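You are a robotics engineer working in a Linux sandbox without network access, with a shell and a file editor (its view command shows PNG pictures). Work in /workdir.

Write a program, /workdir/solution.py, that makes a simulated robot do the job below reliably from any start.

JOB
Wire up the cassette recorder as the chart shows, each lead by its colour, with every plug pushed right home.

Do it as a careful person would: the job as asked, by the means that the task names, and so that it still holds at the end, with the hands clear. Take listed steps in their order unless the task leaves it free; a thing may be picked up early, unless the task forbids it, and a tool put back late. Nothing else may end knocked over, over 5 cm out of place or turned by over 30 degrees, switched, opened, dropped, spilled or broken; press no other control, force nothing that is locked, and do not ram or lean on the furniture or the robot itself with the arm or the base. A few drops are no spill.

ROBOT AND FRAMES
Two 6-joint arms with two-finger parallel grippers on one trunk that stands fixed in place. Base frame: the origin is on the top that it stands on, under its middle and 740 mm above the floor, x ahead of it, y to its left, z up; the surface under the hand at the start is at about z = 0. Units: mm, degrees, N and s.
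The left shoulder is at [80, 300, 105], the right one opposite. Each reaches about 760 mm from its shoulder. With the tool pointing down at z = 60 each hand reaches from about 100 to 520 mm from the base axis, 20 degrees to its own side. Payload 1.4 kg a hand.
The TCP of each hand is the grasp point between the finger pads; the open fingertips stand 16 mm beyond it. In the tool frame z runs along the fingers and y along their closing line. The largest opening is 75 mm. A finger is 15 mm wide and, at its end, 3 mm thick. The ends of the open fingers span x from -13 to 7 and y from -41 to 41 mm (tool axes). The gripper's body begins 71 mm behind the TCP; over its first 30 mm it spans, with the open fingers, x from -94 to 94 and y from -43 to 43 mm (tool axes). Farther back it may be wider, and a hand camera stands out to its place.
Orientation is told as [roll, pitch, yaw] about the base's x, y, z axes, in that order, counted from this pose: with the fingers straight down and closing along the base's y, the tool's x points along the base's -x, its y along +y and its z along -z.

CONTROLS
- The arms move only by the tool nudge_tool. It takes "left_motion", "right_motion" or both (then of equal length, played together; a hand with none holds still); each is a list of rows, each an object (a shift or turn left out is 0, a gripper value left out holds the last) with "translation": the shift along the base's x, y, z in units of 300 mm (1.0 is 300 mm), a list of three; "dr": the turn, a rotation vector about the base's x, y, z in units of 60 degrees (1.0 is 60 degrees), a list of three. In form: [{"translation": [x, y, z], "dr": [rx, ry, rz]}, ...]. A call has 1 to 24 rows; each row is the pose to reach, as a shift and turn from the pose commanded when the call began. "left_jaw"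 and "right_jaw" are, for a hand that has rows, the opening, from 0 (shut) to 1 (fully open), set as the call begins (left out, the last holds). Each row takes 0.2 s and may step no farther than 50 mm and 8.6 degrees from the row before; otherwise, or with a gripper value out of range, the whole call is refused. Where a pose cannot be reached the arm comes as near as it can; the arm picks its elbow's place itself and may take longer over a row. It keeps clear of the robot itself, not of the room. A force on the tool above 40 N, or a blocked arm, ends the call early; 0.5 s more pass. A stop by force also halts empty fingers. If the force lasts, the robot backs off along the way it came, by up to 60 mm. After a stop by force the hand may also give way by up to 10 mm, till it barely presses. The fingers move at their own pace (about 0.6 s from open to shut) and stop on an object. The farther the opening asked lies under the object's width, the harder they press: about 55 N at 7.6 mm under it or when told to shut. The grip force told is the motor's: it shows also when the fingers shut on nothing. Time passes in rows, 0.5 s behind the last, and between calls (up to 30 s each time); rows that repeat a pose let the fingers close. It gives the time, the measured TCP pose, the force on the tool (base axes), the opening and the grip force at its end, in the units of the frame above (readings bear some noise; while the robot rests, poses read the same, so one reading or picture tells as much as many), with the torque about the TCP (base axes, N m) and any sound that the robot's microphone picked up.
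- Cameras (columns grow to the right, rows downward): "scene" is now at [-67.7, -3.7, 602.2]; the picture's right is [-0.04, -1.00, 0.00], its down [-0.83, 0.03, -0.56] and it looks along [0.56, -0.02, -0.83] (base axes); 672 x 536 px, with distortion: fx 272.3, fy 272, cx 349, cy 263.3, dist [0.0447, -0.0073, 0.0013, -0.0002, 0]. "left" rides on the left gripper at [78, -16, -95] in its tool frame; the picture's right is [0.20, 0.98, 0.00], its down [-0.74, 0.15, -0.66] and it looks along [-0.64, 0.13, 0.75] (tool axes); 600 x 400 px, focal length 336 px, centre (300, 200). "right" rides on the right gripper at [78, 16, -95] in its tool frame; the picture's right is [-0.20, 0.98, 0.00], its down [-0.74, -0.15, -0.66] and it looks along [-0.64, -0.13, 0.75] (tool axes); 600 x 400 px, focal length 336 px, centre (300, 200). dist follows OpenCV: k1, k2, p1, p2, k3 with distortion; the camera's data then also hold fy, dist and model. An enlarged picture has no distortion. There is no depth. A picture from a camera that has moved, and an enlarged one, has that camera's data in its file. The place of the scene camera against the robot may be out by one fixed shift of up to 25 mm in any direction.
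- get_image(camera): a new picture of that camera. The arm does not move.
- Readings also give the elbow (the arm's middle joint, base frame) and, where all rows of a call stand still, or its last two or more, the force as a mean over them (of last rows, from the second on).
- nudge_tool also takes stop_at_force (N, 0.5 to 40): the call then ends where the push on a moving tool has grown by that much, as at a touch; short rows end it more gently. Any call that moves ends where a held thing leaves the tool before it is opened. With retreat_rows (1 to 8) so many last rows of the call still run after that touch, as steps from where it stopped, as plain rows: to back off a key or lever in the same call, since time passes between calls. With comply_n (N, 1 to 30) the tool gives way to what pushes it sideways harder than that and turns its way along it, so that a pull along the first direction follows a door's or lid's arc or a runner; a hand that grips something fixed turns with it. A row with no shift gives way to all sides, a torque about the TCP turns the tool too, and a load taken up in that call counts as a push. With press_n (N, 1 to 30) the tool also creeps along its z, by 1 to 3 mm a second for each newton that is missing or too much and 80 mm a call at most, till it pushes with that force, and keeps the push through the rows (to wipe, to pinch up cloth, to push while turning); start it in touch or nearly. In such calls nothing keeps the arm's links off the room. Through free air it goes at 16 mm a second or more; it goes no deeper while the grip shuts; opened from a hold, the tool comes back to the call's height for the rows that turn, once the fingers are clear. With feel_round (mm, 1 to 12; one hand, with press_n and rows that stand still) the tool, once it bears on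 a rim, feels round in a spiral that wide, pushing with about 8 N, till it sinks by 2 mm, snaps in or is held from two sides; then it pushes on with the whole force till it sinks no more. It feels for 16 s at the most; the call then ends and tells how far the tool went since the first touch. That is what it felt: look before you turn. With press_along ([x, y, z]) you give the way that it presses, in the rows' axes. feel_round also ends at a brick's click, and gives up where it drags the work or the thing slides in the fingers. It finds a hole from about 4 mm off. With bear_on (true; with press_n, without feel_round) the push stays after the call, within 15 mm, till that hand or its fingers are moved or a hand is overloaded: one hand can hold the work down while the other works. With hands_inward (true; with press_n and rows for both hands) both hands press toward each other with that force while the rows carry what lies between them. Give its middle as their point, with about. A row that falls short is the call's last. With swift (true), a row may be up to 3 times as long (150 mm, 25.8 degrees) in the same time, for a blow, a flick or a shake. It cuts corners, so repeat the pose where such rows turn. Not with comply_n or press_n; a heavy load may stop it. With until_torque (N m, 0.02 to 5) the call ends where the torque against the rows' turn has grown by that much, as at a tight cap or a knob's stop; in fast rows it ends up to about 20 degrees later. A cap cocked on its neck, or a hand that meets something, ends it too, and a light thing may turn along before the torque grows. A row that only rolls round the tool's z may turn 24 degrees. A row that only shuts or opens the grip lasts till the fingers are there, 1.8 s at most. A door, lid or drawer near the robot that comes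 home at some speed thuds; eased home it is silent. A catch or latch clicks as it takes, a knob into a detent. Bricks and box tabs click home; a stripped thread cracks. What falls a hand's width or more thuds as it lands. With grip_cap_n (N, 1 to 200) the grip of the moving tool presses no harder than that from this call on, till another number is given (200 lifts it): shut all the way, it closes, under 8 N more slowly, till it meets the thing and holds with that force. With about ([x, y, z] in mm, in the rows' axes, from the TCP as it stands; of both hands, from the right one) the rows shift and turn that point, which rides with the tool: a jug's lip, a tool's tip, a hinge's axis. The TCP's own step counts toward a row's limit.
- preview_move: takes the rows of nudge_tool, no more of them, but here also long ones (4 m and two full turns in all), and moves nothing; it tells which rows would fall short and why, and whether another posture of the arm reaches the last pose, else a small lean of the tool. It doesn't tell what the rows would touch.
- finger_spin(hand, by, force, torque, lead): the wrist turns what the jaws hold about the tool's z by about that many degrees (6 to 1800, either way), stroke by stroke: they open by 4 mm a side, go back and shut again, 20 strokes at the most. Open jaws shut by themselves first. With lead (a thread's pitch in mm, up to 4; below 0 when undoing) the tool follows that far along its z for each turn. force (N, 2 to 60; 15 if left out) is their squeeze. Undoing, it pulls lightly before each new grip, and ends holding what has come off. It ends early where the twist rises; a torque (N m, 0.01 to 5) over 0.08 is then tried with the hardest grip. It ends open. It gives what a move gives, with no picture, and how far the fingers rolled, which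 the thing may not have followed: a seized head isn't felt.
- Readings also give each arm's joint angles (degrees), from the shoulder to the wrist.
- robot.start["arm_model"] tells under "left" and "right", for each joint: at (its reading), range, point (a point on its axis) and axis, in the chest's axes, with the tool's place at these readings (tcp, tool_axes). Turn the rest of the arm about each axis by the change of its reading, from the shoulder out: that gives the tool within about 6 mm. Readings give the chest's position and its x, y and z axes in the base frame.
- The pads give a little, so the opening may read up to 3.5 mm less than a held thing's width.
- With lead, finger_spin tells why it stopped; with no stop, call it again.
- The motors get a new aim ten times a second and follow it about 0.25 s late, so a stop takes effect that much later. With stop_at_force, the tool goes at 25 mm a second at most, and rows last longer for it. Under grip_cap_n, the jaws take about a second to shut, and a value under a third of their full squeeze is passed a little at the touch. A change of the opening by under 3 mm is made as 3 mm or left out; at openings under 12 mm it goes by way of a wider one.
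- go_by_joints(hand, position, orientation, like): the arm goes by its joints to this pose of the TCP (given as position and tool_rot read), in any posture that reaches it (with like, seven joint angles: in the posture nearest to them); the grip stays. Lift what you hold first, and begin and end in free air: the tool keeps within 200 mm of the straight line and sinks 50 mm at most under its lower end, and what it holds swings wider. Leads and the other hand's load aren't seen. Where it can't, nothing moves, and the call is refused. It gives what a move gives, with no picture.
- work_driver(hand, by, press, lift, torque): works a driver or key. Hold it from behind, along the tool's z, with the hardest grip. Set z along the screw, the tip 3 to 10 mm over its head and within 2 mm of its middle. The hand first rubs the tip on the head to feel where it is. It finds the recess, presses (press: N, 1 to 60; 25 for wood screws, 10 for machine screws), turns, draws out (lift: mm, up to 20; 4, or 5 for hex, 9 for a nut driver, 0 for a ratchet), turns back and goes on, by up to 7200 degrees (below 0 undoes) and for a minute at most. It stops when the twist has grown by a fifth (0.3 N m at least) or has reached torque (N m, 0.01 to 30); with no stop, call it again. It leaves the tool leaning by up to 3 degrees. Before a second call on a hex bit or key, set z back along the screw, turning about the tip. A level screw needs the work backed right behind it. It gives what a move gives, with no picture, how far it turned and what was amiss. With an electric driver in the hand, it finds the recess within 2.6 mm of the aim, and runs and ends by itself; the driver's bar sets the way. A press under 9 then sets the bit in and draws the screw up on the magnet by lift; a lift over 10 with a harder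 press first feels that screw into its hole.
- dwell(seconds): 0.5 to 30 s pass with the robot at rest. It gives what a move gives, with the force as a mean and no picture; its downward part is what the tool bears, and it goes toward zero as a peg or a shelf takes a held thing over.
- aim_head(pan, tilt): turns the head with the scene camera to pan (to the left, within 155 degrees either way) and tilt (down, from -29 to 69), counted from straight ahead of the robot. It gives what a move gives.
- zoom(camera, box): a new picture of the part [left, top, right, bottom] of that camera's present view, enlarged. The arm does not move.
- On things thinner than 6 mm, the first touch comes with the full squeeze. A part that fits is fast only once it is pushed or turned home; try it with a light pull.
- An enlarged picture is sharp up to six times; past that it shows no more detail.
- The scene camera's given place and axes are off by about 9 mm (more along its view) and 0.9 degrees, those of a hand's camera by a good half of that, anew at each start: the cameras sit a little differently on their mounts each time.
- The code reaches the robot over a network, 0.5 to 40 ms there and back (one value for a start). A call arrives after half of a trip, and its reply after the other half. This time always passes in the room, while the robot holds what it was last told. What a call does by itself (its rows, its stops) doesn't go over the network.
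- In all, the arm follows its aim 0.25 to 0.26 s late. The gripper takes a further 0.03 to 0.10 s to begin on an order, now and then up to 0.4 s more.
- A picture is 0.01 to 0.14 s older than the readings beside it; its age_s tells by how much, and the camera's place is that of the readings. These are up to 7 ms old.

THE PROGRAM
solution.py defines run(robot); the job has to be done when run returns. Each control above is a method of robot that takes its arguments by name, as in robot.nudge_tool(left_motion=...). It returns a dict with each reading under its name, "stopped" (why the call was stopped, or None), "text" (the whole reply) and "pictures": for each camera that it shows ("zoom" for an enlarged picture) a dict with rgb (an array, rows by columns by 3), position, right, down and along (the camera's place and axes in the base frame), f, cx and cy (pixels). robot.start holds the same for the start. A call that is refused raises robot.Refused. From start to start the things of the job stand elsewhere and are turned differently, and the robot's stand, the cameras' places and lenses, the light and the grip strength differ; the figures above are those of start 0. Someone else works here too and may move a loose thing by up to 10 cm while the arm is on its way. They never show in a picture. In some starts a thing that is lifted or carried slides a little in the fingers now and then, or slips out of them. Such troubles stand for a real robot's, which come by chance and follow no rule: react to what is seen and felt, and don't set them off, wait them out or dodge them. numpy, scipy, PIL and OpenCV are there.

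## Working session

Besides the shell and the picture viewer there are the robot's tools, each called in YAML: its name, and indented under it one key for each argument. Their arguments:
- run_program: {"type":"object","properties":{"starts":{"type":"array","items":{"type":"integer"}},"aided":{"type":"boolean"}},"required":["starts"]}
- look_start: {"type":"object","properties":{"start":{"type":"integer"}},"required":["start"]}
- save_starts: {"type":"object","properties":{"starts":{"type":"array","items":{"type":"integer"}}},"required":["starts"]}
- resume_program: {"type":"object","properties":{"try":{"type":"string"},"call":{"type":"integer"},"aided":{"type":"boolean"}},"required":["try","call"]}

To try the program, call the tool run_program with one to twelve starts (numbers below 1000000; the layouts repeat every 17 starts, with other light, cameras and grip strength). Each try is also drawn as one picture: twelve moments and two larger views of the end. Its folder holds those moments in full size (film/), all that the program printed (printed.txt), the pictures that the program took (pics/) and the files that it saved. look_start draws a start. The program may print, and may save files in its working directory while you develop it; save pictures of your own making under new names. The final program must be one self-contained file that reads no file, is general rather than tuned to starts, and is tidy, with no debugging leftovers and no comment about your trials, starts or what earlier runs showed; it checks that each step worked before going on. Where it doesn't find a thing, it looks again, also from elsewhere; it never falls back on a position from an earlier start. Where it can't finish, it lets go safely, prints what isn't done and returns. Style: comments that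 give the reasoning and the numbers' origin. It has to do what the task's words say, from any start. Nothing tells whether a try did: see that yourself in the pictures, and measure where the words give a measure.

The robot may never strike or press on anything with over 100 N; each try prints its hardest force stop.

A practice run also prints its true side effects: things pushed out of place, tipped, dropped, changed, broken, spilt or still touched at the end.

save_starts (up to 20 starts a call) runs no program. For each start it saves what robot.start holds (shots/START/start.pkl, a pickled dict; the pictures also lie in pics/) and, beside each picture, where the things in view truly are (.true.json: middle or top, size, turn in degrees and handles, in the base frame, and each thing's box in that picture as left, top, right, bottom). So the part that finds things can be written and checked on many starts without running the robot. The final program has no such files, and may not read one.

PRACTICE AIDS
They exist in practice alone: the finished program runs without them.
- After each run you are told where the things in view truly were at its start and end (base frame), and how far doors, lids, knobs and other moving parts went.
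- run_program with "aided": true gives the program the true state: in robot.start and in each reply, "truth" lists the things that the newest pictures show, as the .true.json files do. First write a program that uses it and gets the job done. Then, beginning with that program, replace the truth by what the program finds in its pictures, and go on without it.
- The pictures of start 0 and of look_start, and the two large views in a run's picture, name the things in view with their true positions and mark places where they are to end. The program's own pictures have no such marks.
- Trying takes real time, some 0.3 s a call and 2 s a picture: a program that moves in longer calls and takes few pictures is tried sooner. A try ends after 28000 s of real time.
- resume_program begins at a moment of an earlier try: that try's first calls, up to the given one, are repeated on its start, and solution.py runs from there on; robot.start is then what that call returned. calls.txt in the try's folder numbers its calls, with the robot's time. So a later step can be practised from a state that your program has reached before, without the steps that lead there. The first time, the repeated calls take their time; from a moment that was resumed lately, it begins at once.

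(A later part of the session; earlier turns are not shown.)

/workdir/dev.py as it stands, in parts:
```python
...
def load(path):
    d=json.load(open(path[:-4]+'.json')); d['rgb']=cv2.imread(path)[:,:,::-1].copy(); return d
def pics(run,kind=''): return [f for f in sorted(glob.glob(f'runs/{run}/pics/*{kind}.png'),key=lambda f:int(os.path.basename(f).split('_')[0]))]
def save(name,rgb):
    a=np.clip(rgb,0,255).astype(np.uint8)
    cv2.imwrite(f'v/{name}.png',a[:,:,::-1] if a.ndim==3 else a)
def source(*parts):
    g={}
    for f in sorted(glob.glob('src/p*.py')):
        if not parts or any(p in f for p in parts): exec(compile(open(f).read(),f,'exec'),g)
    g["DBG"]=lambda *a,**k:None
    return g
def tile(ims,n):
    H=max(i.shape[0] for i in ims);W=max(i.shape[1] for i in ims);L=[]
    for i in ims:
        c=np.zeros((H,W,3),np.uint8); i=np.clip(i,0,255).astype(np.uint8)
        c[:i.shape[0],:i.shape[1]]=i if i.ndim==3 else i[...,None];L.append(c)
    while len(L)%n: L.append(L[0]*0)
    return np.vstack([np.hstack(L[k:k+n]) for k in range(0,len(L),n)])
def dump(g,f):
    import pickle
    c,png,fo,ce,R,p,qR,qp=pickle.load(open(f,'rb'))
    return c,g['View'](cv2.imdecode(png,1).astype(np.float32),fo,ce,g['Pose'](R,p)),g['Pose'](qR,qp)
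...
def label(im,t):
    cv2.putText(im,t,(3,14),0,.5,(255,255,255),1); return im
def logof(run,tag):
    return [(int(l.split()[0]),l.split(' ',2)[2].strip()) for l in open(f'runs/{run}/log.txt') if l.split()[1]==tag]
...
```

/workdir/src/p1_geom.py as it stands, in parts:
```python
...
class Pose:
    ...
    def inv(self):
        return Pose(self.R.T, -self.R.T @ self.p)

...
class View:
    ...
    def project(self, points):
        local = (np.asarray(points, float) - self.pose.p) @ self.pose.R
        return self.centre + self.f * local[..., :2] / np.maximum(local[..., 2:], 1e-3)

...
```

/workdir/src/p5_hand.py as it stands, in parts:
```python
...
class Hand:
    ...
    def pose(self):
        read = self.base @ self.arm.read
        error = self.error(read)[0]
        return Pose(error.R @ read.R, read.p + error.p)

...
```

```bash
cd /workdir && cat sm.py tv.py lg.sh dbg.py; cat dev.py
```

```text
import sys,re
# one line per attempt; -q: only the lines with something amiss
q='-q' in sys.argv
for run in [a for a in sys.argv[1:] if a[0]!='-']:
    print('==',run)
    lines=[];line='';bad=False
    def flush():
        if line and (bad or not q): print(line)
    for l in open(f'runs/{run}/log.txt'):
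        n,tag,rest=l.rstrip().split(' ',2)
        rest=re.sub(r'[()\[\],]','',rest); rest=re.sub(r' +',' ',rest).strip(); w=rest.split()
        if tag=='table':
            g=re.findall(r'(\d+):(-?[\d.]+)',rest); last=rest
            if line and len(g)<=seated: bad=True
            flush(); seated=len(g); bad=seated+int(w[-1])<12
            line=f'{n} T{len(g)}+{w[-1]}'+''.join(f' !{a}:{b}' for a,b in g if float(b)>0.7)
        elif tag=='plan': line+=f' {w[5]}({float(w[1]):.0f},{float(w[2]):.0f},{w[4]}){w[6][0]} c{w[7]}/{w[8]} r{w[-1]}'
        elif tag=='down':
            if abs(float(w[1]))>2.5 or float(w[2])>1.5 or w[-1]=='False': line+=f' d({w[1]} {w[2]}{" blind"*(w[-1]=="False")})'
        elif tag=='width':
            if abs(float(w[0])-11.7)>.6: line+=' W'+w[0]
        elif tag=='held':
            t=f' H({float(w[0]):.0f} {float(w[2]):.0f} {float(w[3]):.0f} {float(w[4]):.2f}'+(f' s{w[5]}' if float(w[5])<.7 else '')+')'
            line+=t
        elif tag=='line':
            e=(float(w[1])**2+float(w[2])**2)**.5
            if e>=1.2: line+=f' L{e:.1f}'
        elif tag=='enter':
            if ' E(' in line: bad=True
            line+=f' E({w[0]} {w[1]} {w[2]})'
        elif tag=='push': line+=' P'+w[-1]
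        elif tag in('seat','lying'): pass
        elif tag=='look': line+=' LF' if 'None' in l else ''
        else: line+=f' {tag.upper()}[{rest[:60]}]'; bad=True
    print(line, last[last.index('poses'):] if w[-1]!='0' else '')
# tv.py run:n[:half] ... -> tiles of table pictures (half l/r)
from dev import *
import sys
ims=[]
for a in sys.argv[1:]:
    r,n,*h=a.split(':'); r=r if '_' in r else sorted(glob.glob(f'runs/*_start{r}'))[-1][5:]
    im=cv2.imread(f'runs/{r}/d{int(n):04d}_table.jpg')[:,:,::-1]
    im=im[:220,160:580] if h==['l'] else im[:220,500:920] if h==['r'] else im[:220,330:750]
    ims.append(label(cv2.resize(im,None,fx=1.25,fy=1.25,interpolation=cv2.INTER_CUBIC),a))
save('a',tile(ims,3))
#!/bin/bash
# lg.sh run [pattern]
grep -vE "^[0-9]+ (seat|lying) " runs/$1/log.txt | grep -E "${2:-.}" | cut -c1-170


import pickle, sys
np.set_printoptions(precision=1, suppress=True, linewidth=200)
_N = [0]
_LOG = open('log.txt', 'w')
def DBG(tag, a, pose, info, quiet=False):
    _N[0] += 1
    name = f'd{_N[0]:04d}_{tag}'
    if tag == 'table':
        im = np.clip(a.image, 0, 255).astype(np.uint8).copy()
        for c, p in a.loose.items():
                cv2.arrowedLine(im, tuple(TABLE_GRID.pixel(p(-26 * X)).astype(int)), tuple(TABLE_GRID.pixel(p(14 * X)).astype(int)), (255, 0, 255), 1)
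        for P in a.leads.values():
            for q in TABLE_GRID.pixel(P[P[:, 2] > 12][::3]).astype(int): cv2.circle(im, tuple(q.tolist()), 0, (0, 255, 255))
        cv2.imwrite(name + '.jpg', im[:, :, ::-1])
        info = ('gaps', ' '.join(f'{k}:{v:.1f}' for k, v in sorted(a.gaps.items())), 'poses', ' '.join(f'{k}@{p.p[0]:.0f}/{p.p[1]:.0f}/{yaw_of(p):.0f}' for k, p in sorted(a.loose.items())), 'loose', len(a.loose))
    elif tag == 'held':
        view, colour = (a.view, a.colour) if tag != 'held' else a
        ok, jpg = cv2.imencode('.png', np.clip(view.rgb, 0, 255).astype(np.uint8))
        pickle.dump((colour, jpg, view.f, view.centre, view.pose.R, view.pose.p, pose.R, pose.p), open(name + '.pkl', 'wb'))
    if not quiet or tag == 'lying':
        print(_N[0], tag, str(info).replace('array', '').replace('np.float64', '').replace("'", ''), file=_LOG, flush=True)
TEST = None
import json,glob,os,cv2,numpy as np
np.set_printoptions(precision=2,suppress=True,linewidth=200)
def load(path):
    d=json.load(open(path[:-4]+'.json')); d['rgb']=cv2.imread(path)[:,:,::-1].copy(); return d
def pics(run,kind=''): return [f for f in sorted(glob.glob(f'runs/{run}/pics/*{kind}.png'),key=lambda f:int(os.path.basename(f).split('_')[0]))]
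def save(name,rgb):
    a=np.clip(rgb,0,255).astype(np.uint8)
    cv2.imwrite(f'v/{name}.png',a[:,:,::-1] if a.ndim==3 else a)
def source(*parts):
    g={}
    for f in sorted(glob.glob('src/p*.py')):
        if not parts or any(p in f for p in parts): exec(compile(open(f).read(),f,'exec'),g)
    g["DBG"]=lambda *a,**k:None
    return g
def tile(ims,n):
    H=max(i.shape[0] for i in ims);W=max(i.shape[1] for i in ims);L=[]
    for i in ims:
        c=np.zeros((H,W,3),np.uint8); i=np.clip(i,0,255).astype(np.uint8)
        c[:i.shape[0],:i.shape[1]]=i if i.ndim==3 else i[...,None];L.append(c)
    while len(L)%n: L.append(L[0]*0)
    return np.vstack([np.hstack(L[k:k+n]) for k in range(0,len(L),n)])
def dump(g,f):
    import pickle
    c,png,fo,ce,R,p,qR,qp=pickle.load(open(f,'rb'))
    return c,g['View'](cv2.imdecode(png,1).astype(np.float32),fo,ce,g['Pose'](R,p)),g['Pose'](qR,qp)
def rebuild(g,run):
    """Scene camera pose, face views and base frame of a run, from its first pictures."""
    View,Pose=g['View'],g['Pose']
    fs=pics(run); i=[k for k,f in enumerate(fs) if f.endswith('_scene.png') and not os.path.basename(f).startswith('000')][0]
    cam=View.of(load(fs[i])); zs=[View.of(load(f)).at(cam.pose) for f in fs[i+1:i+7]]
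    pose=g['find_rack'](zs[:3]); views=[v.at(pose) for v in zs[3:]]
    pose=g['refine_scene_pose'](views,pose)
    rack=cam.pose@pose.inv()
    base=Pose(g['turn'](g['rotvec'](rack.R)*g['Z']),rack.p*[1,1,0]).inv()
    return cam.at(pose),[v.at(pose) for v in views],base
def overlay(g,view,colour,pose,size=400,half=32,centre=None):
    c=pose(-14*g['X']) if centre is None else centre
    v=g['crop'](view,c,half); k=size/v.rgb.shape[0]
    im=cv2.resize(np.clip(v.rgb,0,255).astype(np.uint8),(size,size),interpolation=cv2.INTER_CUBIC)
    pts,_,kind=g['plug_edges'](colour,pose.inv()(view.pose.p),1.5)
    for p in (v.project(pose(pts))+.5)*k: cv2.circle(im,tuple(int(x) for x in p),1,(255,0,255),-1)
    return im
def label(im,t):
    cv2.putText(im,t,(3,14),0,.5,(255,255,255),1); return im
def logof(run,tag):
    return [(int(l.split()[0]),l.split(' ',2)[2].strip()) for l in open(f'runs/{run}/log.txt') if l.split()[1]==tag]
def surveys(g,run):
    """Lists of the four survey views of each step, and the log number of each."""
    cam,_,base=rebuild(g,run); View=g['View']
    fs=pics(run,'zoom'); S=[]
    for f in fs:
        d=json.load(open(f[:-4]+'.json'))
        if d['position'][2]>500: S.append(f)
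    S=S[6:]
    ns=[n for n,t in logof(run,'table')]
    return cam,[(n,S[4*i:4*i+4]) for i,n in enumerate(ns)]
def sviews(g,cam,fs): return [g['View'].of(load(f)).at(cam.pose) for f in fs]
def survey_at(g,run,n,_c={}):
    """The views of the survey logged as n."""
    if run not in _c:
        cam=rebuild(g,run)[0]
        S=[f for f in pics(run,'zoom') if json.load(open(f[:-4]+'.json'))['position'][2]>500][6:]
        ns=[]; k=0
        for l in open(f'runs/{run}/log.txt'):
            w=l.split()
            if w[1]=='seat' or w[1]=='lying': pass
            if w[1]=='table': ns.append(int(w[0]))
        # a second look doubles the log numbers between tables
        groups=[S[i:i+4] for i in range(0,len(S),4)]
        _c[run]=(cam,ns,groups)
    cam,ns,groups=_c[run]
    assert len(groups)==len(ns),(len(groups),len(ns))
    return sviews(g,cam,groups[ns.index(n)])
```

```bash
cd /workdir && python3 sm.py -q 019_start31 019_start41 019_start19 | cut -c1-230
```

```text
== 019_start31
130 T3+9 8(-128,-219,4)N c0.01/0 r1.76 SHIFT[8 right -128.5 -219.4 4 -95. -229.3 -10 -14 0. 0. 21.0]
266 T6+6 !7:0.8 PROUD[7 right 0] d(1. 4.8) P20/17N:0.7
326 T7+5 !7:0.8 9(-103,-72,65)r c1.04/0 r1.89 SHIFT[9 right -103.3 -71.6 65 -80. -62. -22 -5 -25. 0. 21.0] SLIDE[-40 -20 0]
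350 T7+5 9(-72,-58,9)r c1.03/0 r1.44 SHIFT[9 right -71.7 -58.4 9 -65. -112. -25 -14 -25. 0. 21.0] SLIDE[0 -30 0]
374 T7+5 9(-60,-94,-1)r c1.08/0 r1.48 SLIDE[-30 20 0] H(27 -11 2 0.47 s0.48) L14.0 L12.5 L10.7 ASIDE[9 -50. -62. -3]
407 T7+5 9(-50,-62,17)r c0.76/np.int640 r1.16 SLIDE[0 10 0] H(26 -10 0 0.65) L2.2 E(6.7 0.3 0.2) P20/20N:-0.4
476 T9+3 5(-55,8,-45)l c0.04/0 r0.73 SLIDE[-10 0 0] H(26 -11 1 0.53) L3.1 E(5.2 0.5 -0.1) P20/20N:-0.5
540 T11+1 3(-77,252,62)r c1.01/0 r1.37 SHIFT[3 left -77.2 252.1 62 -50. 257. -3 -14 -25. 0. 21.0] d(-3.4 1.1) SLIDE[10 0 0]
561 T11+1 3(-50,267,40)l c0.3/0 r0.36 H(38 -5 -4 0.32 s0.2) ASIDE[3 -80. 237. -26]
584 T11+1 3(-61,250,-3)l c0.07/np.int640 r0.07 H(39 -8 -1 0.34 s0.24) ASIDE[3 -80. 237. -26]
607 T11+1 3(-64,248,-8)l c0.07/np.int641 r0.07 H(40 -7 -0 0.29) ASIDE[3 -95. 217. -38]
630 T11+1 3(-88,217,-34)l c0.32/np.int640 r0.32 SLIDE[-30 0 0] H(23 -12 7 0.33) ASIDE[3 -110. 237. -43]
653 T11+1 3(-105,258,15)l c0.05/np.int640 r0.1 d(-3.4 0.3) H(20 -10 1 0.41) E(1.1 -0.4 -0.1) H(19 -9 0 0.41) ASIDE[3 -110. 237. -43]
682 T11+1 3(-103,254,9)l c0.04/np.int641 r0.08 H(15 -10 1 0.33) ASIDE[3 -80. 237. -26]
705 T11+1 3(-84,245,0)l c0.07/np.int640 r0.07 d(-1.9 1.8) H(27 -12 7 0.32) ASIDE[3 -50. 247. -6]
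728 T11+1 3(-62,245,5)l c0.12/np.int642 r0.12 SHIFT[3 left -62.4 245.4 5 -95. 217. -38 -14 -25. 0. 21.0]
749 T11+1 3(-92,219,-25)l c0.38/np.int641 r0.38 SLIDE[-30 0 0] H(19 -6 -5 0.36) ASIDE[3 -110. 237. -43]
772 T11+1 3(-95,248,2)l c0.07/np.int643 r0.07 H(32 -7 -2 0.33) ASIDE[3 -50. 247. -6]
795 T11+1 3(-58,247,0)l c0.1/np.int642 r0.1 SHIFT[3 left -58.5 247.1 0 -65. 227. -20 -14 -25. 0. 21.0]
816 T11+1 3(-66,233,-13)l c0.19/np.int642 r0.19 SHIFT[3 left -65.8 233.3 -13 -50. 247. -6 -14 -25. 0. 21.0] SLIDE[0 10 0]
837 T11+1 3(-62,245,-7)l c0.08/np.int642 r0.08 SHIFT[3 left -62.3 245.3 -7 -80. 257. -22 -14 -25. 0. 21.0]
858 T11+1 3(-91,269,34)l c0.15/np.int642 r0.15 SHIFT[3 left -91.1 269.3 34 -110. 237. -43 -14 -25. 0. 21.0] d(-2.8 1.) SLIDE[-10 0 0]
879 T11+1 3(-105,249,-1)l c0.06/np.int643 r0.12 d(-1.5 3.4) H(21 -11 5 0.41) L2.0 L1.7 L1.2 E(-3.3 -0.7 -6.6) H(22 -9 1 0.43) L2.2 L1.3 E(-2.3 -1. -3.5) H(21 -11 5 0.42) L2.3 E(-2.2 -0.6 0.9) H(19 -11 5 0.44) E(-5.5 -0.9 -6.4) H(1
936 T11+1 poses 3@-120/258/-21 loose 1
== 019_start41
21 T0+12 11(-82,-309,-38)N c0.0/0 r2.93 2(-43,70,2)r c0.0/0 r2.93 SLIDE[-10 0 0] H(27 -10 1 0.72) E(6.9 0.2 -0.) P20/21N:0.5
57 T1+11 11(-82,-309,-38)N c0.0/0 r3.32 4(-127,64,-2)r c1.0/0 r3.32 SHIFT[4 left -126.8 64. -2 -95. 87.7 15 -5 -25. 0. 21.0] SLIDE[20 10 0]
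84 T1+11 11(-82,-309,-38)N c0.0/0 r2.4 1(-125,129,5)l c0.56/0 r2.4 SLIDE[20 0 0] H(27 -10 1 0.63) L2.0 E(5.7 0.2 -0.3) P20/21N:0.7
122 T2+10 11(-82,-309,-38)N c0.0/0 r2.05 10(-35,-148,-2)r c0.0/0 r2.05 SLIDE[-10 0 0] H(25 -10 1 0.68) L2.3 E(2.6 0. -0.3) P20/21N:0.5
195 T4+8 9(-80,-99,-29)r c0.65/0 r2.4 SLIDE[-30 0 0] H(26 -10 0 0.64) E(5.4 0.2 0.2) P20/20N:0.6
229 T5+7 7(-34,-85,36)r c0.01/0 r1.77 SLIDE[-20 0 0] H(27 -10 0 0.67) L1.8 L1.4 E(1.2 0.3 -1.2) H(27 -10 0 0.66) E(3.8 0.2 0.1) P20/24N:0.3
272 T6+6 11(-82,-309,-38)N c0.0/0 r1.8 5(-69,43,-62)l c0.23/0 r1.8 d(0.7 1.6) SLIDE[20 0 0] H(24 -7 3 0.51) L1.7 L1.3 E(0.6 -0. -0.) H(24 -7 2 0.51) L4.0 L3.0 E(0.3 0.4 -0.3) H(24 -7 2 0.52) L1.5 E(4.6 -0.1 5.1) H(25 -7 2 0.55) L3
375 T7+5 11(-82,-309,-38)N c0.0/0 r1.55 4(-31,41,-43)r c0.09/0 r1.55 SLIDE[-20 0 0] H(26 -10 -0 0.53) L2.4 E(4. 0.5 0.5) P32/31N:1.7
446 T9+3 0(-105,334,71)N c0.0/0 r1.22 SHIFT[0 right -105.1 333.6 71 -65. 300. 50 -14 -46. 0. 21.0] LF LF d(0. 4.2 blind)
468 T9+3 0(-64,300,52)l c0.01/0 r0.91 H(26 -10 0 0.66) L3.1 L1.9 E(6.2 -0. 0.) P20/22N:0.7 STOP[left None "left hand out of reach approached as far as the a]
503 T10+2 11(-82,-309,-38)N c0.0/0 r0.68 8(-46,-262,-38)r c0.87/0 r1.21 SLIDE[0 -10 0] H(24 -10 1 0.75) L1.9 E(4.9 0.2 0.1) P20/21N:0.6
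536 T11+1 11(-86,-308,-59)N c0.0/0 r0.32 poses 11@-86/-307/-59 loose 1
== 019_start19
128 T3+9 5(-42,-2,-45)l c0.14/0 r2.4 SLIDE[-10 0 0] H(25 -6 0 0.54) L2.4 L2.3 E(-0.5 -0.3 -2.1) H(25 -8 4 0.50) E(0.7 -0.2 2.4) H(25 -8 2 0.47) L2.1 E(-0.1 0.3 -2.8) H(26 -9 4 0.53) L1.3 L2.8 L1.2 E(0.3 -0. -3.) H(26 -10 5 0.48) E
203 T3+9 11(-39,-300,15)r c0.0/0 r2.24 SLIDE[-10 0 0] H(25 -10 0 0.66) E(5.8 -0.1 0.2) P20/20N:-0.4
272 T5+7 10(-141,-115,17)r c0.3/0 r2.24 SLIDE[10 0 0] H(27 -10 -0 0.62) L2.7 E(3.7 -0.1 -0.6) P20/19N:-0.7
308 T6+6 6(-104,-52,66)r c0.82/0 r1.77 SLIDE[0 10 0] H(24 -10 0 0.73) L3.1 L1.8 L2.1 E(4.2 0.1 0.4) P20/19N:0.2
345 T7+5 7(-10,-7,46)N c1.0/0 r1.8 5(-81,90,-34)l c0.02/np.int640 r1.81 SLIDE[-10 0 0] H(25 -10 2 0.53) E(4.5 0.2 0.2) P20/21N:0.1
474 T11+1 7(-11,-7,43)N c1.01/0 r1.41 poses 7@-11/-7/43 loose 1
```

```bash
cd /workdir && python3 sm.py -q 019_start27 019_start43 019_start30 019_start34 019_start37 019_start33 019_start21 019_start28 | cut -c1-230
```

```text
== 019_start27
97 T2+10 3(-44,245,-5)l c0.01/0 r2.69 SLIDE[-10 0 0] H(27 -10 0 0.55) L2.0 E(4. 0.2 -0.1) P20/20N:0.5
133 T3+9 1(-134,121,8)l c0.33/0 r2.58 d(-3.5 1.1) SLIDE[10 0 0] H(27 -10 0 0.59) E(-0.5 2.1 -3.5) H(27 -10 0 0.58) E(6.3 0.3 0.3) P20/21N:0.7
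173 T4+8 7(-40,-128,5)r c0.0/0 r2.09 SLIDE[-10 0 0] H(27 -10 1 0.58) L1.8 E(4.5 0.2 -0.4) P20/22N:0.2
280 T7+5 10(-36,-192,-24)r c0.03/0 r1.8 SLIDE[-10 0 0] H(26 -10 -0 0.58) L3.8 L1.8 E(2.4 0.3 -0.1) P20/23N:0.6
316 T8+4 9(-97,-69,9)r c0.31/0 r1.68 SLIDE[0 10 0] H(28 -10 0 0.73) L1.7 L1.3 L1.6 E(5.1 0. -0.1) P20/19N:-0.6
352 T9+3 6(-107,-2,57)r c0.0/0 r1.36 H(26 -10 0 0.66) L1.3 L2.5 L3.1 ASIDE[6 -50. -8. 38]
417 T10+2 5(-73,46,-54)l c0.68/0 r0.99 SLIDE[0 -10 0] H(25 -10 0 0.69) L1.6 E(4.9 0.1 0.2) P20/22N:1.0
449 T11+1 4(-14,5,-42)N c1.01/0 r1.41 SHIFT[4 left -14.2 5. -42 -50. 71. -35 -32 -46. 0. 21.0] W6.2 SLIDE[-30 -30 0]
470 T11+1 4(-16,76,-2)l c0.32/0 r0.62 SLIDE[-30 10 0] H(36 -9 2 0.46) E(10.6 0.2 7.3) H(34 -7 -0 0.48) L2.2 E(8.2 -0.5 3.6) H(35 -8 0 0.45) E(11.2 0.6 5.5) H(34 -7 -1 0.49) L2.0 E(8. -0.4 3.6) H(38 -10 3 0.45) L2.3 L2.6 E(12.6 -0.
543 T11+1 4(-8,62,-8)l c0.36/0 r0.66 SLIDE[30 20 0] H(27 -4 -2 0.32) ASIDE[4 -80. 81. -43]
566 T11+1 4(-28,74,-16)l c0.28/np.int640 r0.51 SLIDE[-20 0 0] H(37 -6 -3 0.46) E(16.8 1.2 9.6) H(37 -7 -1 0.45) E(15.1 1. 9.5) H(38 -6 -3 0.45) L3.6 E(17.2 1. 8.6) H(37 -6 -1 0.42) E(16.5 0.8 11.1) H(36 -7 -1 0.46) L2.7 E(15.9 -0.
632 T11+1 4(-29,70,-15)l c0.46/np.int641 r0.68 SLIDE[-20 0 0] H(38 -6 -2 0.44) E(15.7 0.7 9.4) H(38 -7 0 0.44) L2.1 E(15.6 0.7 8.6) H(38 -6 -2 0.45) L2.6 E(15.9 0.7 8.1) H(38 -6 -2 0.44) E(16. 1. 11.2) H(38 -6 -2 0.45) L2.6 L1.8 L
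698 T11+1 4(-31,89,1)l c0.48/np.int642 r0.67 SHIFT[4 left -30.6 89.3 1 -50. 71. -35 -14 -46. 0. 21.0] d(-3.1 1.) SLIDE[-20 0 0]
719 T11+1 4(-31,69,-20)l c0.4/np.int642 r0.57 SHIFT[4 left -31.4 69. -20 -110. 21. -63 -14 -46. 0. 21.0] SLIDE[-20 0 0]
740 T11+1 4(-96,5,-89)N c0.51/np.int640 r1.11 SHIFT[4 left -95.5 5. -89 -125. 41. -64 -14 -25. 0. 21.0]
761 T11+1 4(-100,5,-89)N c0.29/np.int640 r0.92 SHIFT[4 left -100.4 4.8 -89 -110. 21. -63 -14 -25. 0. 21.0]
782 T11+1 4(-103,7,-93)N c0.41/np.int640 r1.05 SHIFT[4 left -102.9 7.2 -93 -125. 41. -64 -14 -25. 0. 21.0]
803 T11+1 4(-103,7,-92)N c0.31/np.int640 r0.96 SHIFT[4 left -103.2 6.6 -92 -125. 21. -66 -14 -25. 0. 21.0]
824 T11+1 4(-117,2,-101)N c0.09/np.int640 r0.81 SHIFT[4 left -116.6 1.5 -101 -80. 91. -41 -14 -25. 0. 21.0]
845 T11+1 4(-32,81,-13)l c0.34/np.int642 r0.5 SHIFT[4 left -31.8 81.4 -13 -50. 71. -35 -14 -46. 0. 21.0] d(-2.6 1.9) SLIDE[-20 0 0]
866 T11+1 4(-32,70,-23)l c0.3/np.int642 r0.47 SHIFT[4 left -31.6 69.5 -23 -65. 91. -35 -14 -46. 0. 21.0] SLIDE[-20 0 0]
887 T11+1 4(-30,92,-1)l c0.53/np.int641 r0.73 d(-3.5 3.8) SLIDE[-20 0 0] H(29 -7 2 0.44) L2.2 L2.0 L1.9 E(3.8 1.9 -1.6) P32/34N:9.6
924 T11+1 4(-9,67,-14)l c0.2/np.int641 r0.5 SLIDE[-40 0 0] H(38 -5 -2 0.37) ASIDE[4 -50. 71. -35]
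947 T11+1 4(-24,71,-21)l c0.24/np.int644 r0.54 d(-1.8 2.9) SLIDE[-30 0 0] H(27 -6 -2 0.41) ASIDE[4 -50. 91. -29]
970 T11+1 4(-26,90,-8)l c0.5/np.int643 r0.79 d(-4.3 5.6) SLIDE[-20 0 0] H(26 -9 5 0.45) E(1.8 0.6 0.6) P32/34N:11.1
1003 T11+1 4(-8,65,-17)l c0.17/np.int643 r0.47 SLIDE[-40 0 0] H(28 -6 3 0.34) ASIDE[4 -80. 181. -22]
1026 T11+1 4(-63,191,17)l c1.18/np.int640 r1.18 SHIFT[4 left -63. 191.2 17 -95. 111. -44 -14 -25. 0. 21.0] SLIDE[0 10 0]
1047 T11+1 poses 4@-36/92/-46 loose 1
== 019_start43
97 T2+10 4(-59,121,-25)l c0.12/0 r1.64 H(26 -10 1 0.52) L1.9 E(0. -1.6 -4.1) H(26 -10 1 0.52) L2.4 L1.8 L1.9 E(5. 0.2 0.1) P20/18N:-0.1
283 T7+5 0(-65,329,58)l c0.0/0 r1.81 H(27 -10 0 0.65) L1.9 L2.1 L1.4 E(0.2 0.3 -0.7) H(27 -10 0 0.65) L1.9 L2.0 E(-1.4 -1.2 -8.4) H(27 -10 0 0.65) E(6.5 0.1 -1.2) P20/24N:1.1
334 T8+4 7(-43,-154,11)r c1.01/0 r1.5 SHIFT[7 right -42.7 -154.2 11 -50. -77.6 32 -5 -46. 0. 21.0] d(11.5 10.2) W0.0
355 T8+4 8(-108,-242,10)N c0.1/0 r1.74 SHIFT[8 right -108.3 -242.4 10 -95. -261.6 0 -14 -25. 0. 21.0] SLIDE[-10 0 0]
377 T8+4 7(-43,-170,-8)r c1.02/np.int641 r1.34 SHIFT[7 left -42.8 -169.5 -8 -50. -186.8 -10 -14 -46. 0. 21.0] SLIDE[0 -20 0]
434 T9+3 10(-79,-202,-65)N c1.0/np.int640 r1.48 SHIFT[10 right -79.1 -201.8 -65 -50. -216. -35 -14 -25. 0. 21.0]
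486 T10+2 11(-98,-302,10)N c0.01/0 r0.05 SHIFT[11 right -97.8 -302.1 10 -65. -310.2 20 -14 -25. 0. 21.0]
539 T11+1 8(-75,-231,30)r c0.04/0 r0.04 SLIDE[-30 0 0] H(26 -10 1 0.48 s0.6) E(5.4 -0.1 0.3) P20/19N:0.5
568 T12+0 
== 019_start30
21 T0+12 5(-38,32,7)r c0.0/0 r3.69 SLIDE[-10 0 0] H(25 -11 0 0.65) E(4. 0.2 0.2) P24/25N:0.5
57 T1+11 4(-75,134,-18)l c0.02/0 r3.77 SHIFT[2 left -43.5 94.8 10 -95. 72. 21 -14 -46. 0. 21.0] SLIDE[-10 0 0]
155 T3+9 3(-145,106,-63)l c1.02/0 r3.97 SHIFT[3 left -144.9 105.8 -63 -80. 137. -48 -5 -25. 0. 21.0] SLIDE[10 10 0]
181 T3+9 3(-80,138,-45)l c0.33/0 r2.57 SLIDE[20 0 0] H(30 -10 0 0.53 s0.6) E(5.7 0.4 0.4) P24/22N:-1.9
216 T4+8 2(-88,92,42)r c0.11/0 r2.27 SLIDE[-10 0 0] H(26 -10 -0 0.56) L2.3 E(7.1 0.1 0.5) P20/20N:0.1
356 T8+4 6(-59,16,57)r c0.13/0 r1.53 SLIDE[-30 0 0] H(24 -7 2 0.56) E(0. 0.7 -2.2) H(24 -8 4 0.62) L1.8 E(-0.3 1.4 -2.8) H(25 -11 9 0.62) ASIDE[6 -80. -88. 30]
395 T8+4 6(-82,-88,35)r c0.02/np.int640 r1.16 SLIDE[-10 0 0] H(26 -10 2 0.63) L1.4 L1.4 L1.3 E(5.3 0.1 0.2) P24/24N:-0.4
465 T10+2 8(-133,-238,19)N c0.01/0 r0.67 SHIFT[8 right -133.3 -238.4 19 -95. -245.1 3 -14 0. 0. 21.0]
516 T11+1 8(-78,-223,32)r c0.24/0 r0.24 SLIDE[-40 0 0] H(28 -10 1 0.49) L1.7 L1.2 E(6.4 0.1 -0.) P20/20N:-0.7
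549 T12+0 
== 019_start34
93 T2+10 6(-44,1,44)r c0.14/0 r1.65 H(24 -8 5 0.59) E(-0.2 0.7 -0.7) H(24 -8 5 0.60) L2.4 L1.3 E(0.3 0. -0.9) H(24 -8 4 0.60) L1.7 L2.3 L1.2 E(4.3 0.4 2.1) P32/36N:7.2
150 T3+9 !6:7.3 PROUD[6 right 0] d(0.8 2.8) P32/31N:-0.6
284 T6+6 5(-51,-8,-48)l c0.11/0 r0.94 SLIDE[-30 0 0] H(25 -9 6 0.56) L3.3 E(4. -0.1 1.8) P32/30N:0.2
321 T7+5 8(-69,-246,22)r c0.05/0 r0.84 SLIDE[-20 0 0] H(26 -10 0 0.68) L2.0 E(6.6 0.3 0.3) P20/18N:0.1
386 T9+3 0(-117,309,-3)N c0.0/0 r0.46 SHIFT[0 left -116.9 309.1 -3 -95. 309.2 -11 -14 -25. 0. 21.0]
472 T11+1 3(-101,209,-44)l c0.21/0 r0.37 SLIDE[-30 0 0] H(27 -10 1 0.64) L1.8 L1.3 L2.1 E(3.9 -0.3 0.1) P24/24N:0.5
506 T12+0 
== 019_start37
204 T5+7 1(-115,190,54)l c0.01/0 r1.19 H(21 -10 1 0.47) L3.4 L3.4 L3.4 ASIDE[1 -80. 166. 35]
273 T6+6 0(-110,303,3)N c0.0/0 r1.0 SHIFT[0 left -109.7 303.1 3 -95. 323.1 2 -14 -25. 0. 21.0]
296 T6+6 2(-88,68,4)l c0.51/0 r0.93 SLIDE[0 -20 0] H(27 -11 0 0.66) L1.6 E(4.4 0.3 0.2) P20/21N:0.2
330 T7+5 5(-82,-0,-51)l c0.01/0 r0.41 SLIDE[-10 0 0] H(25 -10 0 0.57) L2.1 L2.0 L1.9 E(4.1 0.5 0.5) P20/21N:1.4
400 T9+3 3(-92,212,-40)l c0.13/0 r0.3 SLIDE[-30 0 0] H(29 -11 1 0.51) E(5.1 0.3 0.1) P20/19N:-0.4
461 T11+1 8(-61,-240,20)r c0.21/0 r0.21 SLIDE[-30 0 0] H(28 -10 0 0.52) L1.4 L1.9 E(5.8 -0.6 0.3) P20/20N:-1.1
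494 T12+0 
== 019_start33
131 T3+9 7(-69,-149,19)r c0.04/0 r2.06 SHIFT[9 left -94.7 -117.5 -43 -50. -122. -20 -14 -46. 0. 21.0] SLIDE[-10 0 0]
157 T3+9 7(-69,-149,20)r c0.18/0 r1.54 SLIDE[-10 0 0] H(26 -10 0 0.63) L1.8 L2.2 L1.2 E(2. 0.1 -0.1) P20/20N:0.6
230 T5+7 11(-143,-313,-21)N c0.0/0 r1.25 SHIFT[11 right -143. -312.9 -21 -95. -317.3 -4 -14 0. 0. 21.0]
289 T6+6 8(-98,-218,43)r c0.14/0 r1.16 SLIDE[-10 0 0] H(28 -10 -0 0.62) E(5.7 -0.6 0.5) P20/21N:0.4
416 T10+2 3(-57,233,-5)l c0.48/0 r0.63 SLIDE[0 10 0] H(26 -10 -0 0.67) L1.6 E(4.8 -0.5 0.2) P20/19N:0.4
477 T12+0 
== 019_start21
21 T0+12 10(-41,-188,-6)r c0.0/0 r1.56 SLIDE[-10 0 0] H(26 -10 1 0.64) L2.1 L1.8 L2.6 ASIDE[10 -65. -187.9 -15]
295 T6+6 7(-36,-125,19)r c0.12/np.int640 r1.07 SLIDE[-10 0 0] H(25 -10 1 0.54) E(2.1 -0.1 -0.3) P24/21N:0.4
359 T8+4 3(-76,229,-17)N c0.1/0 r0.62 SHIFT[3 left -76.1 229. -17 -65. 246.4 -9 -14 -25. 0. 21.0] SLIDE[-30 0 0]
444 T10+2 8(-40,-258,0)r c0.15/0 r0.36 SLIDE[10 10 0] H(25 -10 0 0.64) E(4.3 0.1 -0.) P20/20N:0.2
507 T12+0 
== 019_start28
21 T0+12 5(-37,50,11)r c0.0/0 r2.77 SLIDE[-10 0 0] H(25 -10 1 0.68) E(5.3 0.2 0.3) P20/22N:0.7
236 T6+6 7(-155,-122,26)N c0.01/0 r2.14 SHIFT[7 right -154.9 -121.8 26 -95. -25.8 27 -14 0. 0. 21.0]
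260 T6+6 7(-96,-24,26)r c0.07/0 r1.97 SLIDE[-10 -10 0] H(27 -10 1 0.63) E(1.4 -0.3 -0.9) H(28 -10 1 0.65) E(4. 0.2 0.1) P20/21N:-0.2
366 T9+3 3(-66,224,-23)l c0.32/0 r1.18 SLIDE[-40 0 0] H(26 -10 0 0.53) L3.4 E(6.5 -0.1 0.3) P20/21N:0.0
398 T10+2 8(-157,-231,14)N c0.01/0 r0.85 SHIFT[8 right -156.9 -230.7 14 -95. -248.8 -13 -14 -25. 0. 21.0]
419 T10+2 11(-134,-298,-16)N c0.0/0 r0.35 SHIFT[11 right -134.3 -298.1 -16 -95. -307.5 -3 -14 -25. 0. 21.0]
470 T11+1 8(-76,-222,30)r c0.48/0 r0.48 SLIDE[-40 0 0] H(29 -10 0 0.51) L3.0 L2.1 L1.7 E(5.1 0.1 -0.4) P24/24N:-1.2
504 T12+0 
```

```bash
cd /workdir && python3 tv.py 25:305:m 25:330:m 25:364:m 25:520:m 25:543:m 25:579:m 31:540:l 31:561:l 31:584:l 31:630:l 31:705:l 31:879:l
```

```text
(no output)
```

View /workdir/v/a.png

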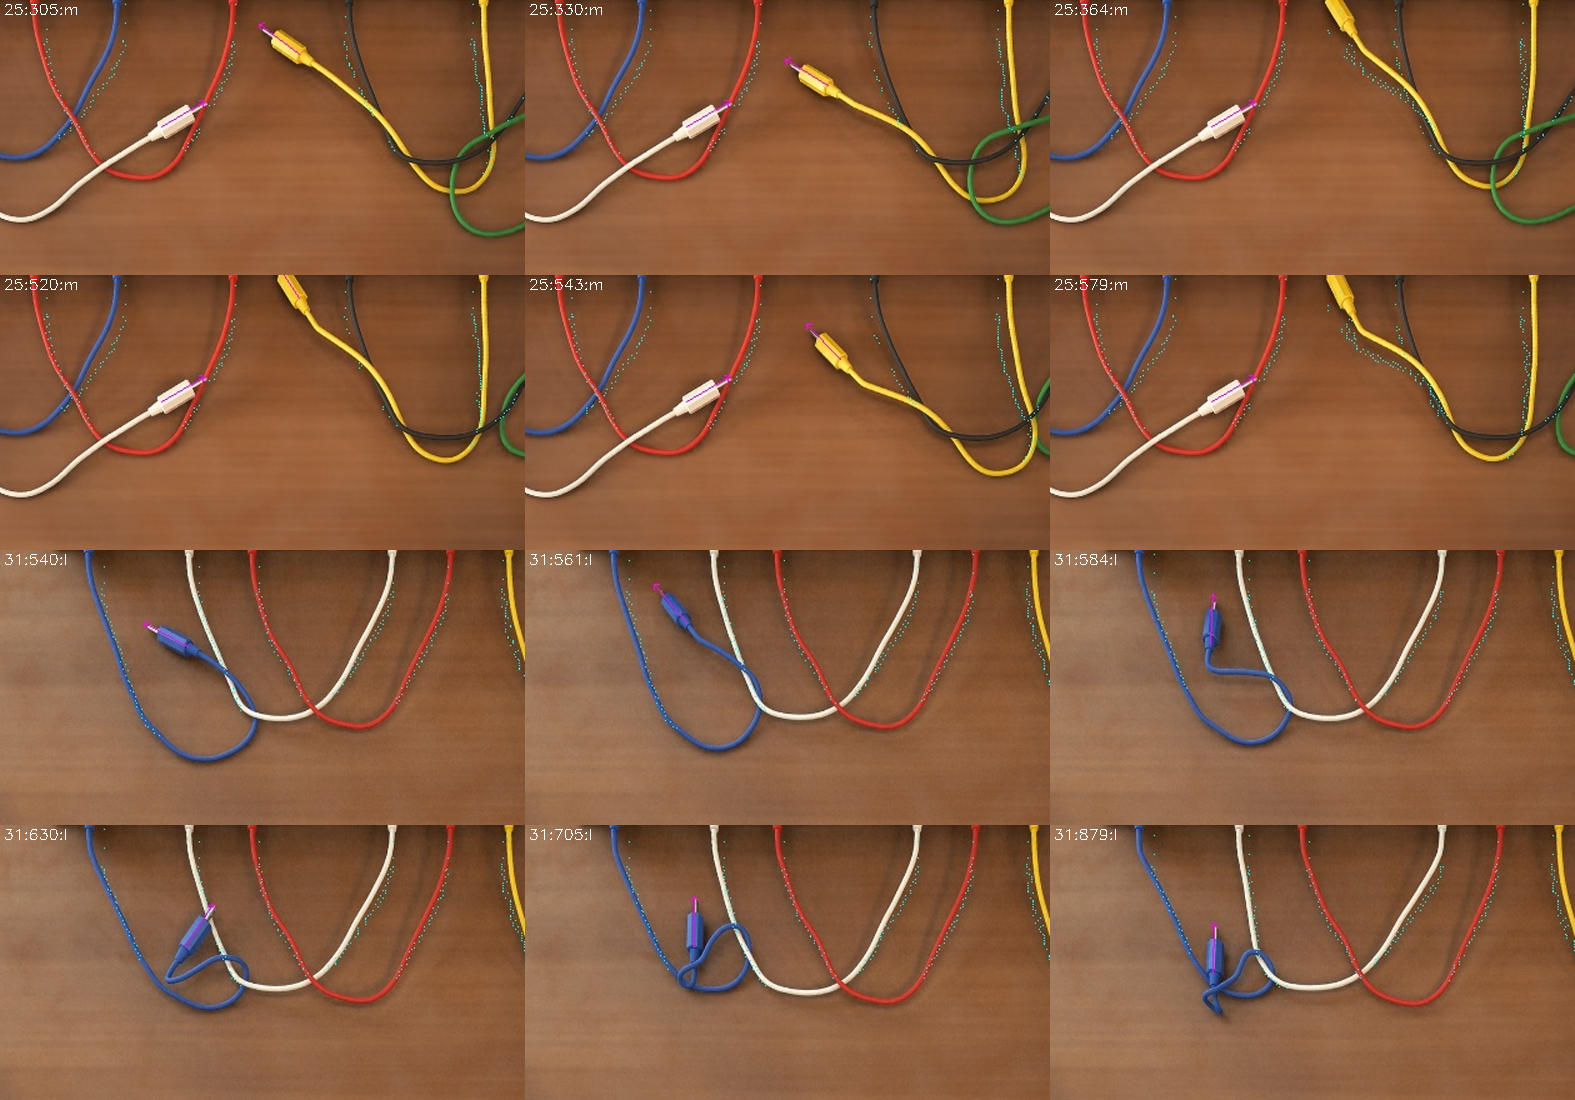

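```bash
cd /workdir && cat > hv.py <<'E'
# hv.py run:n0-n1 ... -> tiles of the held views with their fits
from dev import *
import sys
g=source(); ims=[]
for a in sys.argv[1:]:
    r,rng=a.split(':'); r=r if '_' in r else sorted(glob.glob(f'runs/*_start{r}'))[-1][5:]
    lo,hi=map(int,rng.split('-'))
    f=[f for f in sorted(glob.glob(f'runs/{r}/d*_held.pkl')) if lo<=int(f[-13:-9])<=hi][0]
    c,v,p=dump(g,f)
    im=np.clip(v.rgb,0,255).astype(np.uint8); k=390/im.shape[1]
    im=cv2.resize(im,None,fx=k,fy=k,interpolation=cv2.INTER_AREA)
    pts,_,kind=g['plug_edges'](c,p.inv()(v.pose.p),1.5)
    for q in (v.project(p(pts))+.5)*k: cv2.circle(im,tuple(int(x) for x in q),1,(255,0,255),-1)
    ims.append(label(im,r[-7:]+' '+f[-13:-9]))
save('a',tile(ims,4))
E
python3 hv.py 25:305-330 25:330-364 25:543-579 25:579-612 25:612-636 25:636-660 25:660-684 25:684-708 31:561-584 31:584-607 31:630-653 31:653-682 27:470-543 27:566-632 27:887-924 19:128-200
```

```text
(no output)
```

View /workdir/v/a.png

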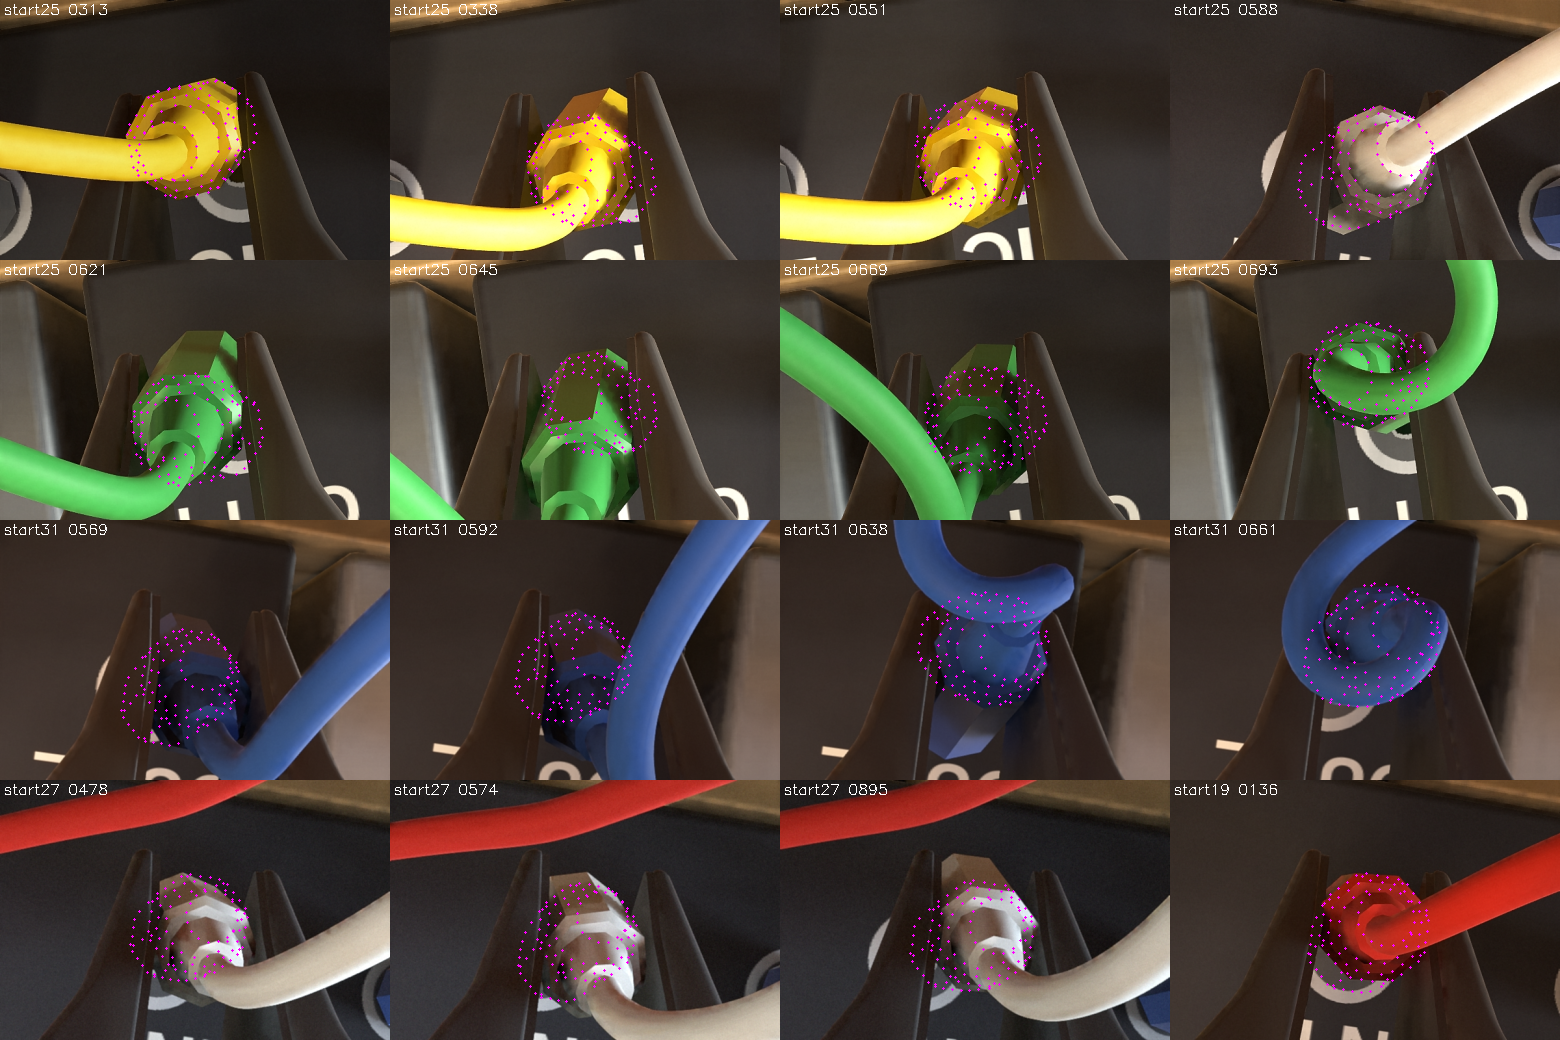

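```bash
cd /workdir && sed -n 325,345p runs/019_start25/log.txt | cut -c1-200 | head -30; grep -n "" runs/019_start25/calls.txt | sed -n 1,5p; ls runs/019_start25/pics | sed -n 1,30p | tr '\n' ' '; ls runs/019_start25/pics | wc -l; ./lg.sh 019_start25 | awk '$1>=330 && $1<=364'
```

```text
547 down (([2. , 0.9, 1.3]), ([-2.7, -2.9,  5.2]), True)
548 width 12.1
551 held (([28.5, -0.6, -7.6]), (2.0), 0.48, 1.0, 11.8)
554 line [-5.4  1.6  1. ]
556 line [-1.2  0.3 -0.8]
558 enter (([ 3.8, -0.1, -0.8]), ([-4.8,  0.5,  0.9]))
564 push 16/19N:10.1 20/24N:10.1 24/27N:10.1 28/33N:10.0 32/34N:10.0
565 seat (0, (-0.4), 0.4, 1.0)
566 seat (3, (-0.5), 0.45, 1.0)
567 seat (1, (-0.1), 0.41, 0.88)
569 seat (2, (-0.4), 0.47, 1.0)
570 seat (5, (-0.4), 0.48, 1.0)
571 seat (6, (13.8), 0.17, 1.0)
572 seat (9, (-0.0), 0.55, 1.0)
573 seat (7, (-1.1), 0.37, 0.99)
574 seat (10, (-1.3), 0.37, 1.0)
576 seat (11, (-0.6), 0.49, 1.0)
577 lying (white, 1, [2.07])
578 lying (green, 1, [1.87, 0.96])
579 table (gaps, 0:-0.4 1:-0.1 2:-0.4 3:-0.5 5:-0.4 6:13.8 7:-0.2 9:-0.0 10:-0.4 11:-0.6, poses, 4@-100/58/-59 8@-51/-294/-76, loose, 2)
580 proud (6, False, 5)
1:1 0.1 s zoom
2:2 1.7 s nudge_tool
3:3 1.7 s preview_move
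4:4 3.7 s nudge_tool
5:5 3.7 s zoom
000_left.json 000_left.png 000_right.json 000_right.png 000_scene.json 000_scene.png 001_zoom.json 001_zoom.png 005_zoom.json 005_zoom.png 011_scene.json 011_scene.png 012_zoom.json 012_zoom.png 013_zoom.json 013_zoom.png 014_zoom.json 014_zoom.png 015_zoom.json 015_zoom.png 016_zoom.json 016_zoom.png 017_zoom.json 017_zoom.png 021_left.json 021_left.png 030_right.json 030_right.png 034_zoom.json 034_zoom.png 572
330 table (gaps, 0:-0.4 1:-0.1 2:-0.4 3:-0.4 5:-0.4 7:-0.2 9:-0.0 10:-0.4, poses, 4@-100/58/-59 6@-67/-11/58 8@-72/-291/-64 11@-138/-316/-72, loose, 4)
331 plan (yellow, ([-67. , -10.6,   6. ]), 58, 6, right, 0.19, np.int64(0), (6, 11, 4, 8), 1.93)
334 down (([1.8, 0.3, 1.5]), ([-0.7,  0.4,  1.5]), True)
335 width 11.8
338 held (([26.6, -0.3, -4.2]), (-1.0), 0.51, 1.0, 11.8)
341 line [-4.2 -0.7  0. ]
343 enter (([ 2.9, -0.2,  1.5]), ([-5.3, -1.8,  0.3]))
349 push 16/19N:11.0 20/24N:11.0 24/27N:10.9 28/30N:10.9 32/35N:10.9
364 table (gaps, 0:-0.4 1:-0.0 2:-0.4 3:-0.5 5:-0.4 6:13.8 7:-0.2 9:-0.0 10:-0.4, poses, 4@-100/58/-59 8@-72/-290/-66 11@-138/-316/-72, loose, 3)
```

```bash
cd /workdir && cat >> dev.py <<'E'
def step_pics(run,n):
    """The hand pictures taken after the survey logged as n."""
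    ns=[k for k,t in logof(run,'table')]
    groups=[];cur=None;cnt=0
    fs=pics(run); scene=[json.load(open(f[:-4]+'.json'))['position'][2]>500 for f in fs]
    i=0;G=[]
    while i<len(fs):
        j=i
        while j<len(fs) and scene[j]==scene[i]: j+=1
        G.append((scene[i],fs[i:j])); i=j
    sv=[k for k,(s,f) in enumerate(G) if s and k>2 and len(f)%4==0 and not any(x.endswith('_scene.png') for x in f)]
    out=[]
    for k in sv:
        for _ in range(len(G[k][1])//4): out.append(G[k+1][1] if k+1<len(G) else [])
    if len(out)!=len(ns): print('mismatch',len(out),len(ns))
    return out[ns.index(n)]
def runname(r): return r if '_' in r else sorted(glob.glob(f'runs/*_start{r}'))[-1][5:]
E
cat > pv.py <<'E'
# pv.py run:n[:first-last] ... -> the hand pictures of those steps
from dev import *
import sys
ims=[]
for a in sys.argv[1:]:
    r,n,*k=a.split(':'); fs=step_pics(runname(r),int(n))
    lo,hi=map(int,k[0].split('-')) if k else (0,3)
    for f in fs[lo:hi+1]:
        im=cv2.imread(f)[:,:,::-1]
        if not f.endswith('zoom.png'): im=im[120:400,110:530]
        ims.append(label(cv2.resize(im,(390,260),interpolation=cv2.INTER_AREA),a+' '+os.path.basename(f)[:-4]))
save('a',tile(ims,4))
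E
python3 pv.py 25:330 31:561 27:566 25:636
```

```text
(no output)
```

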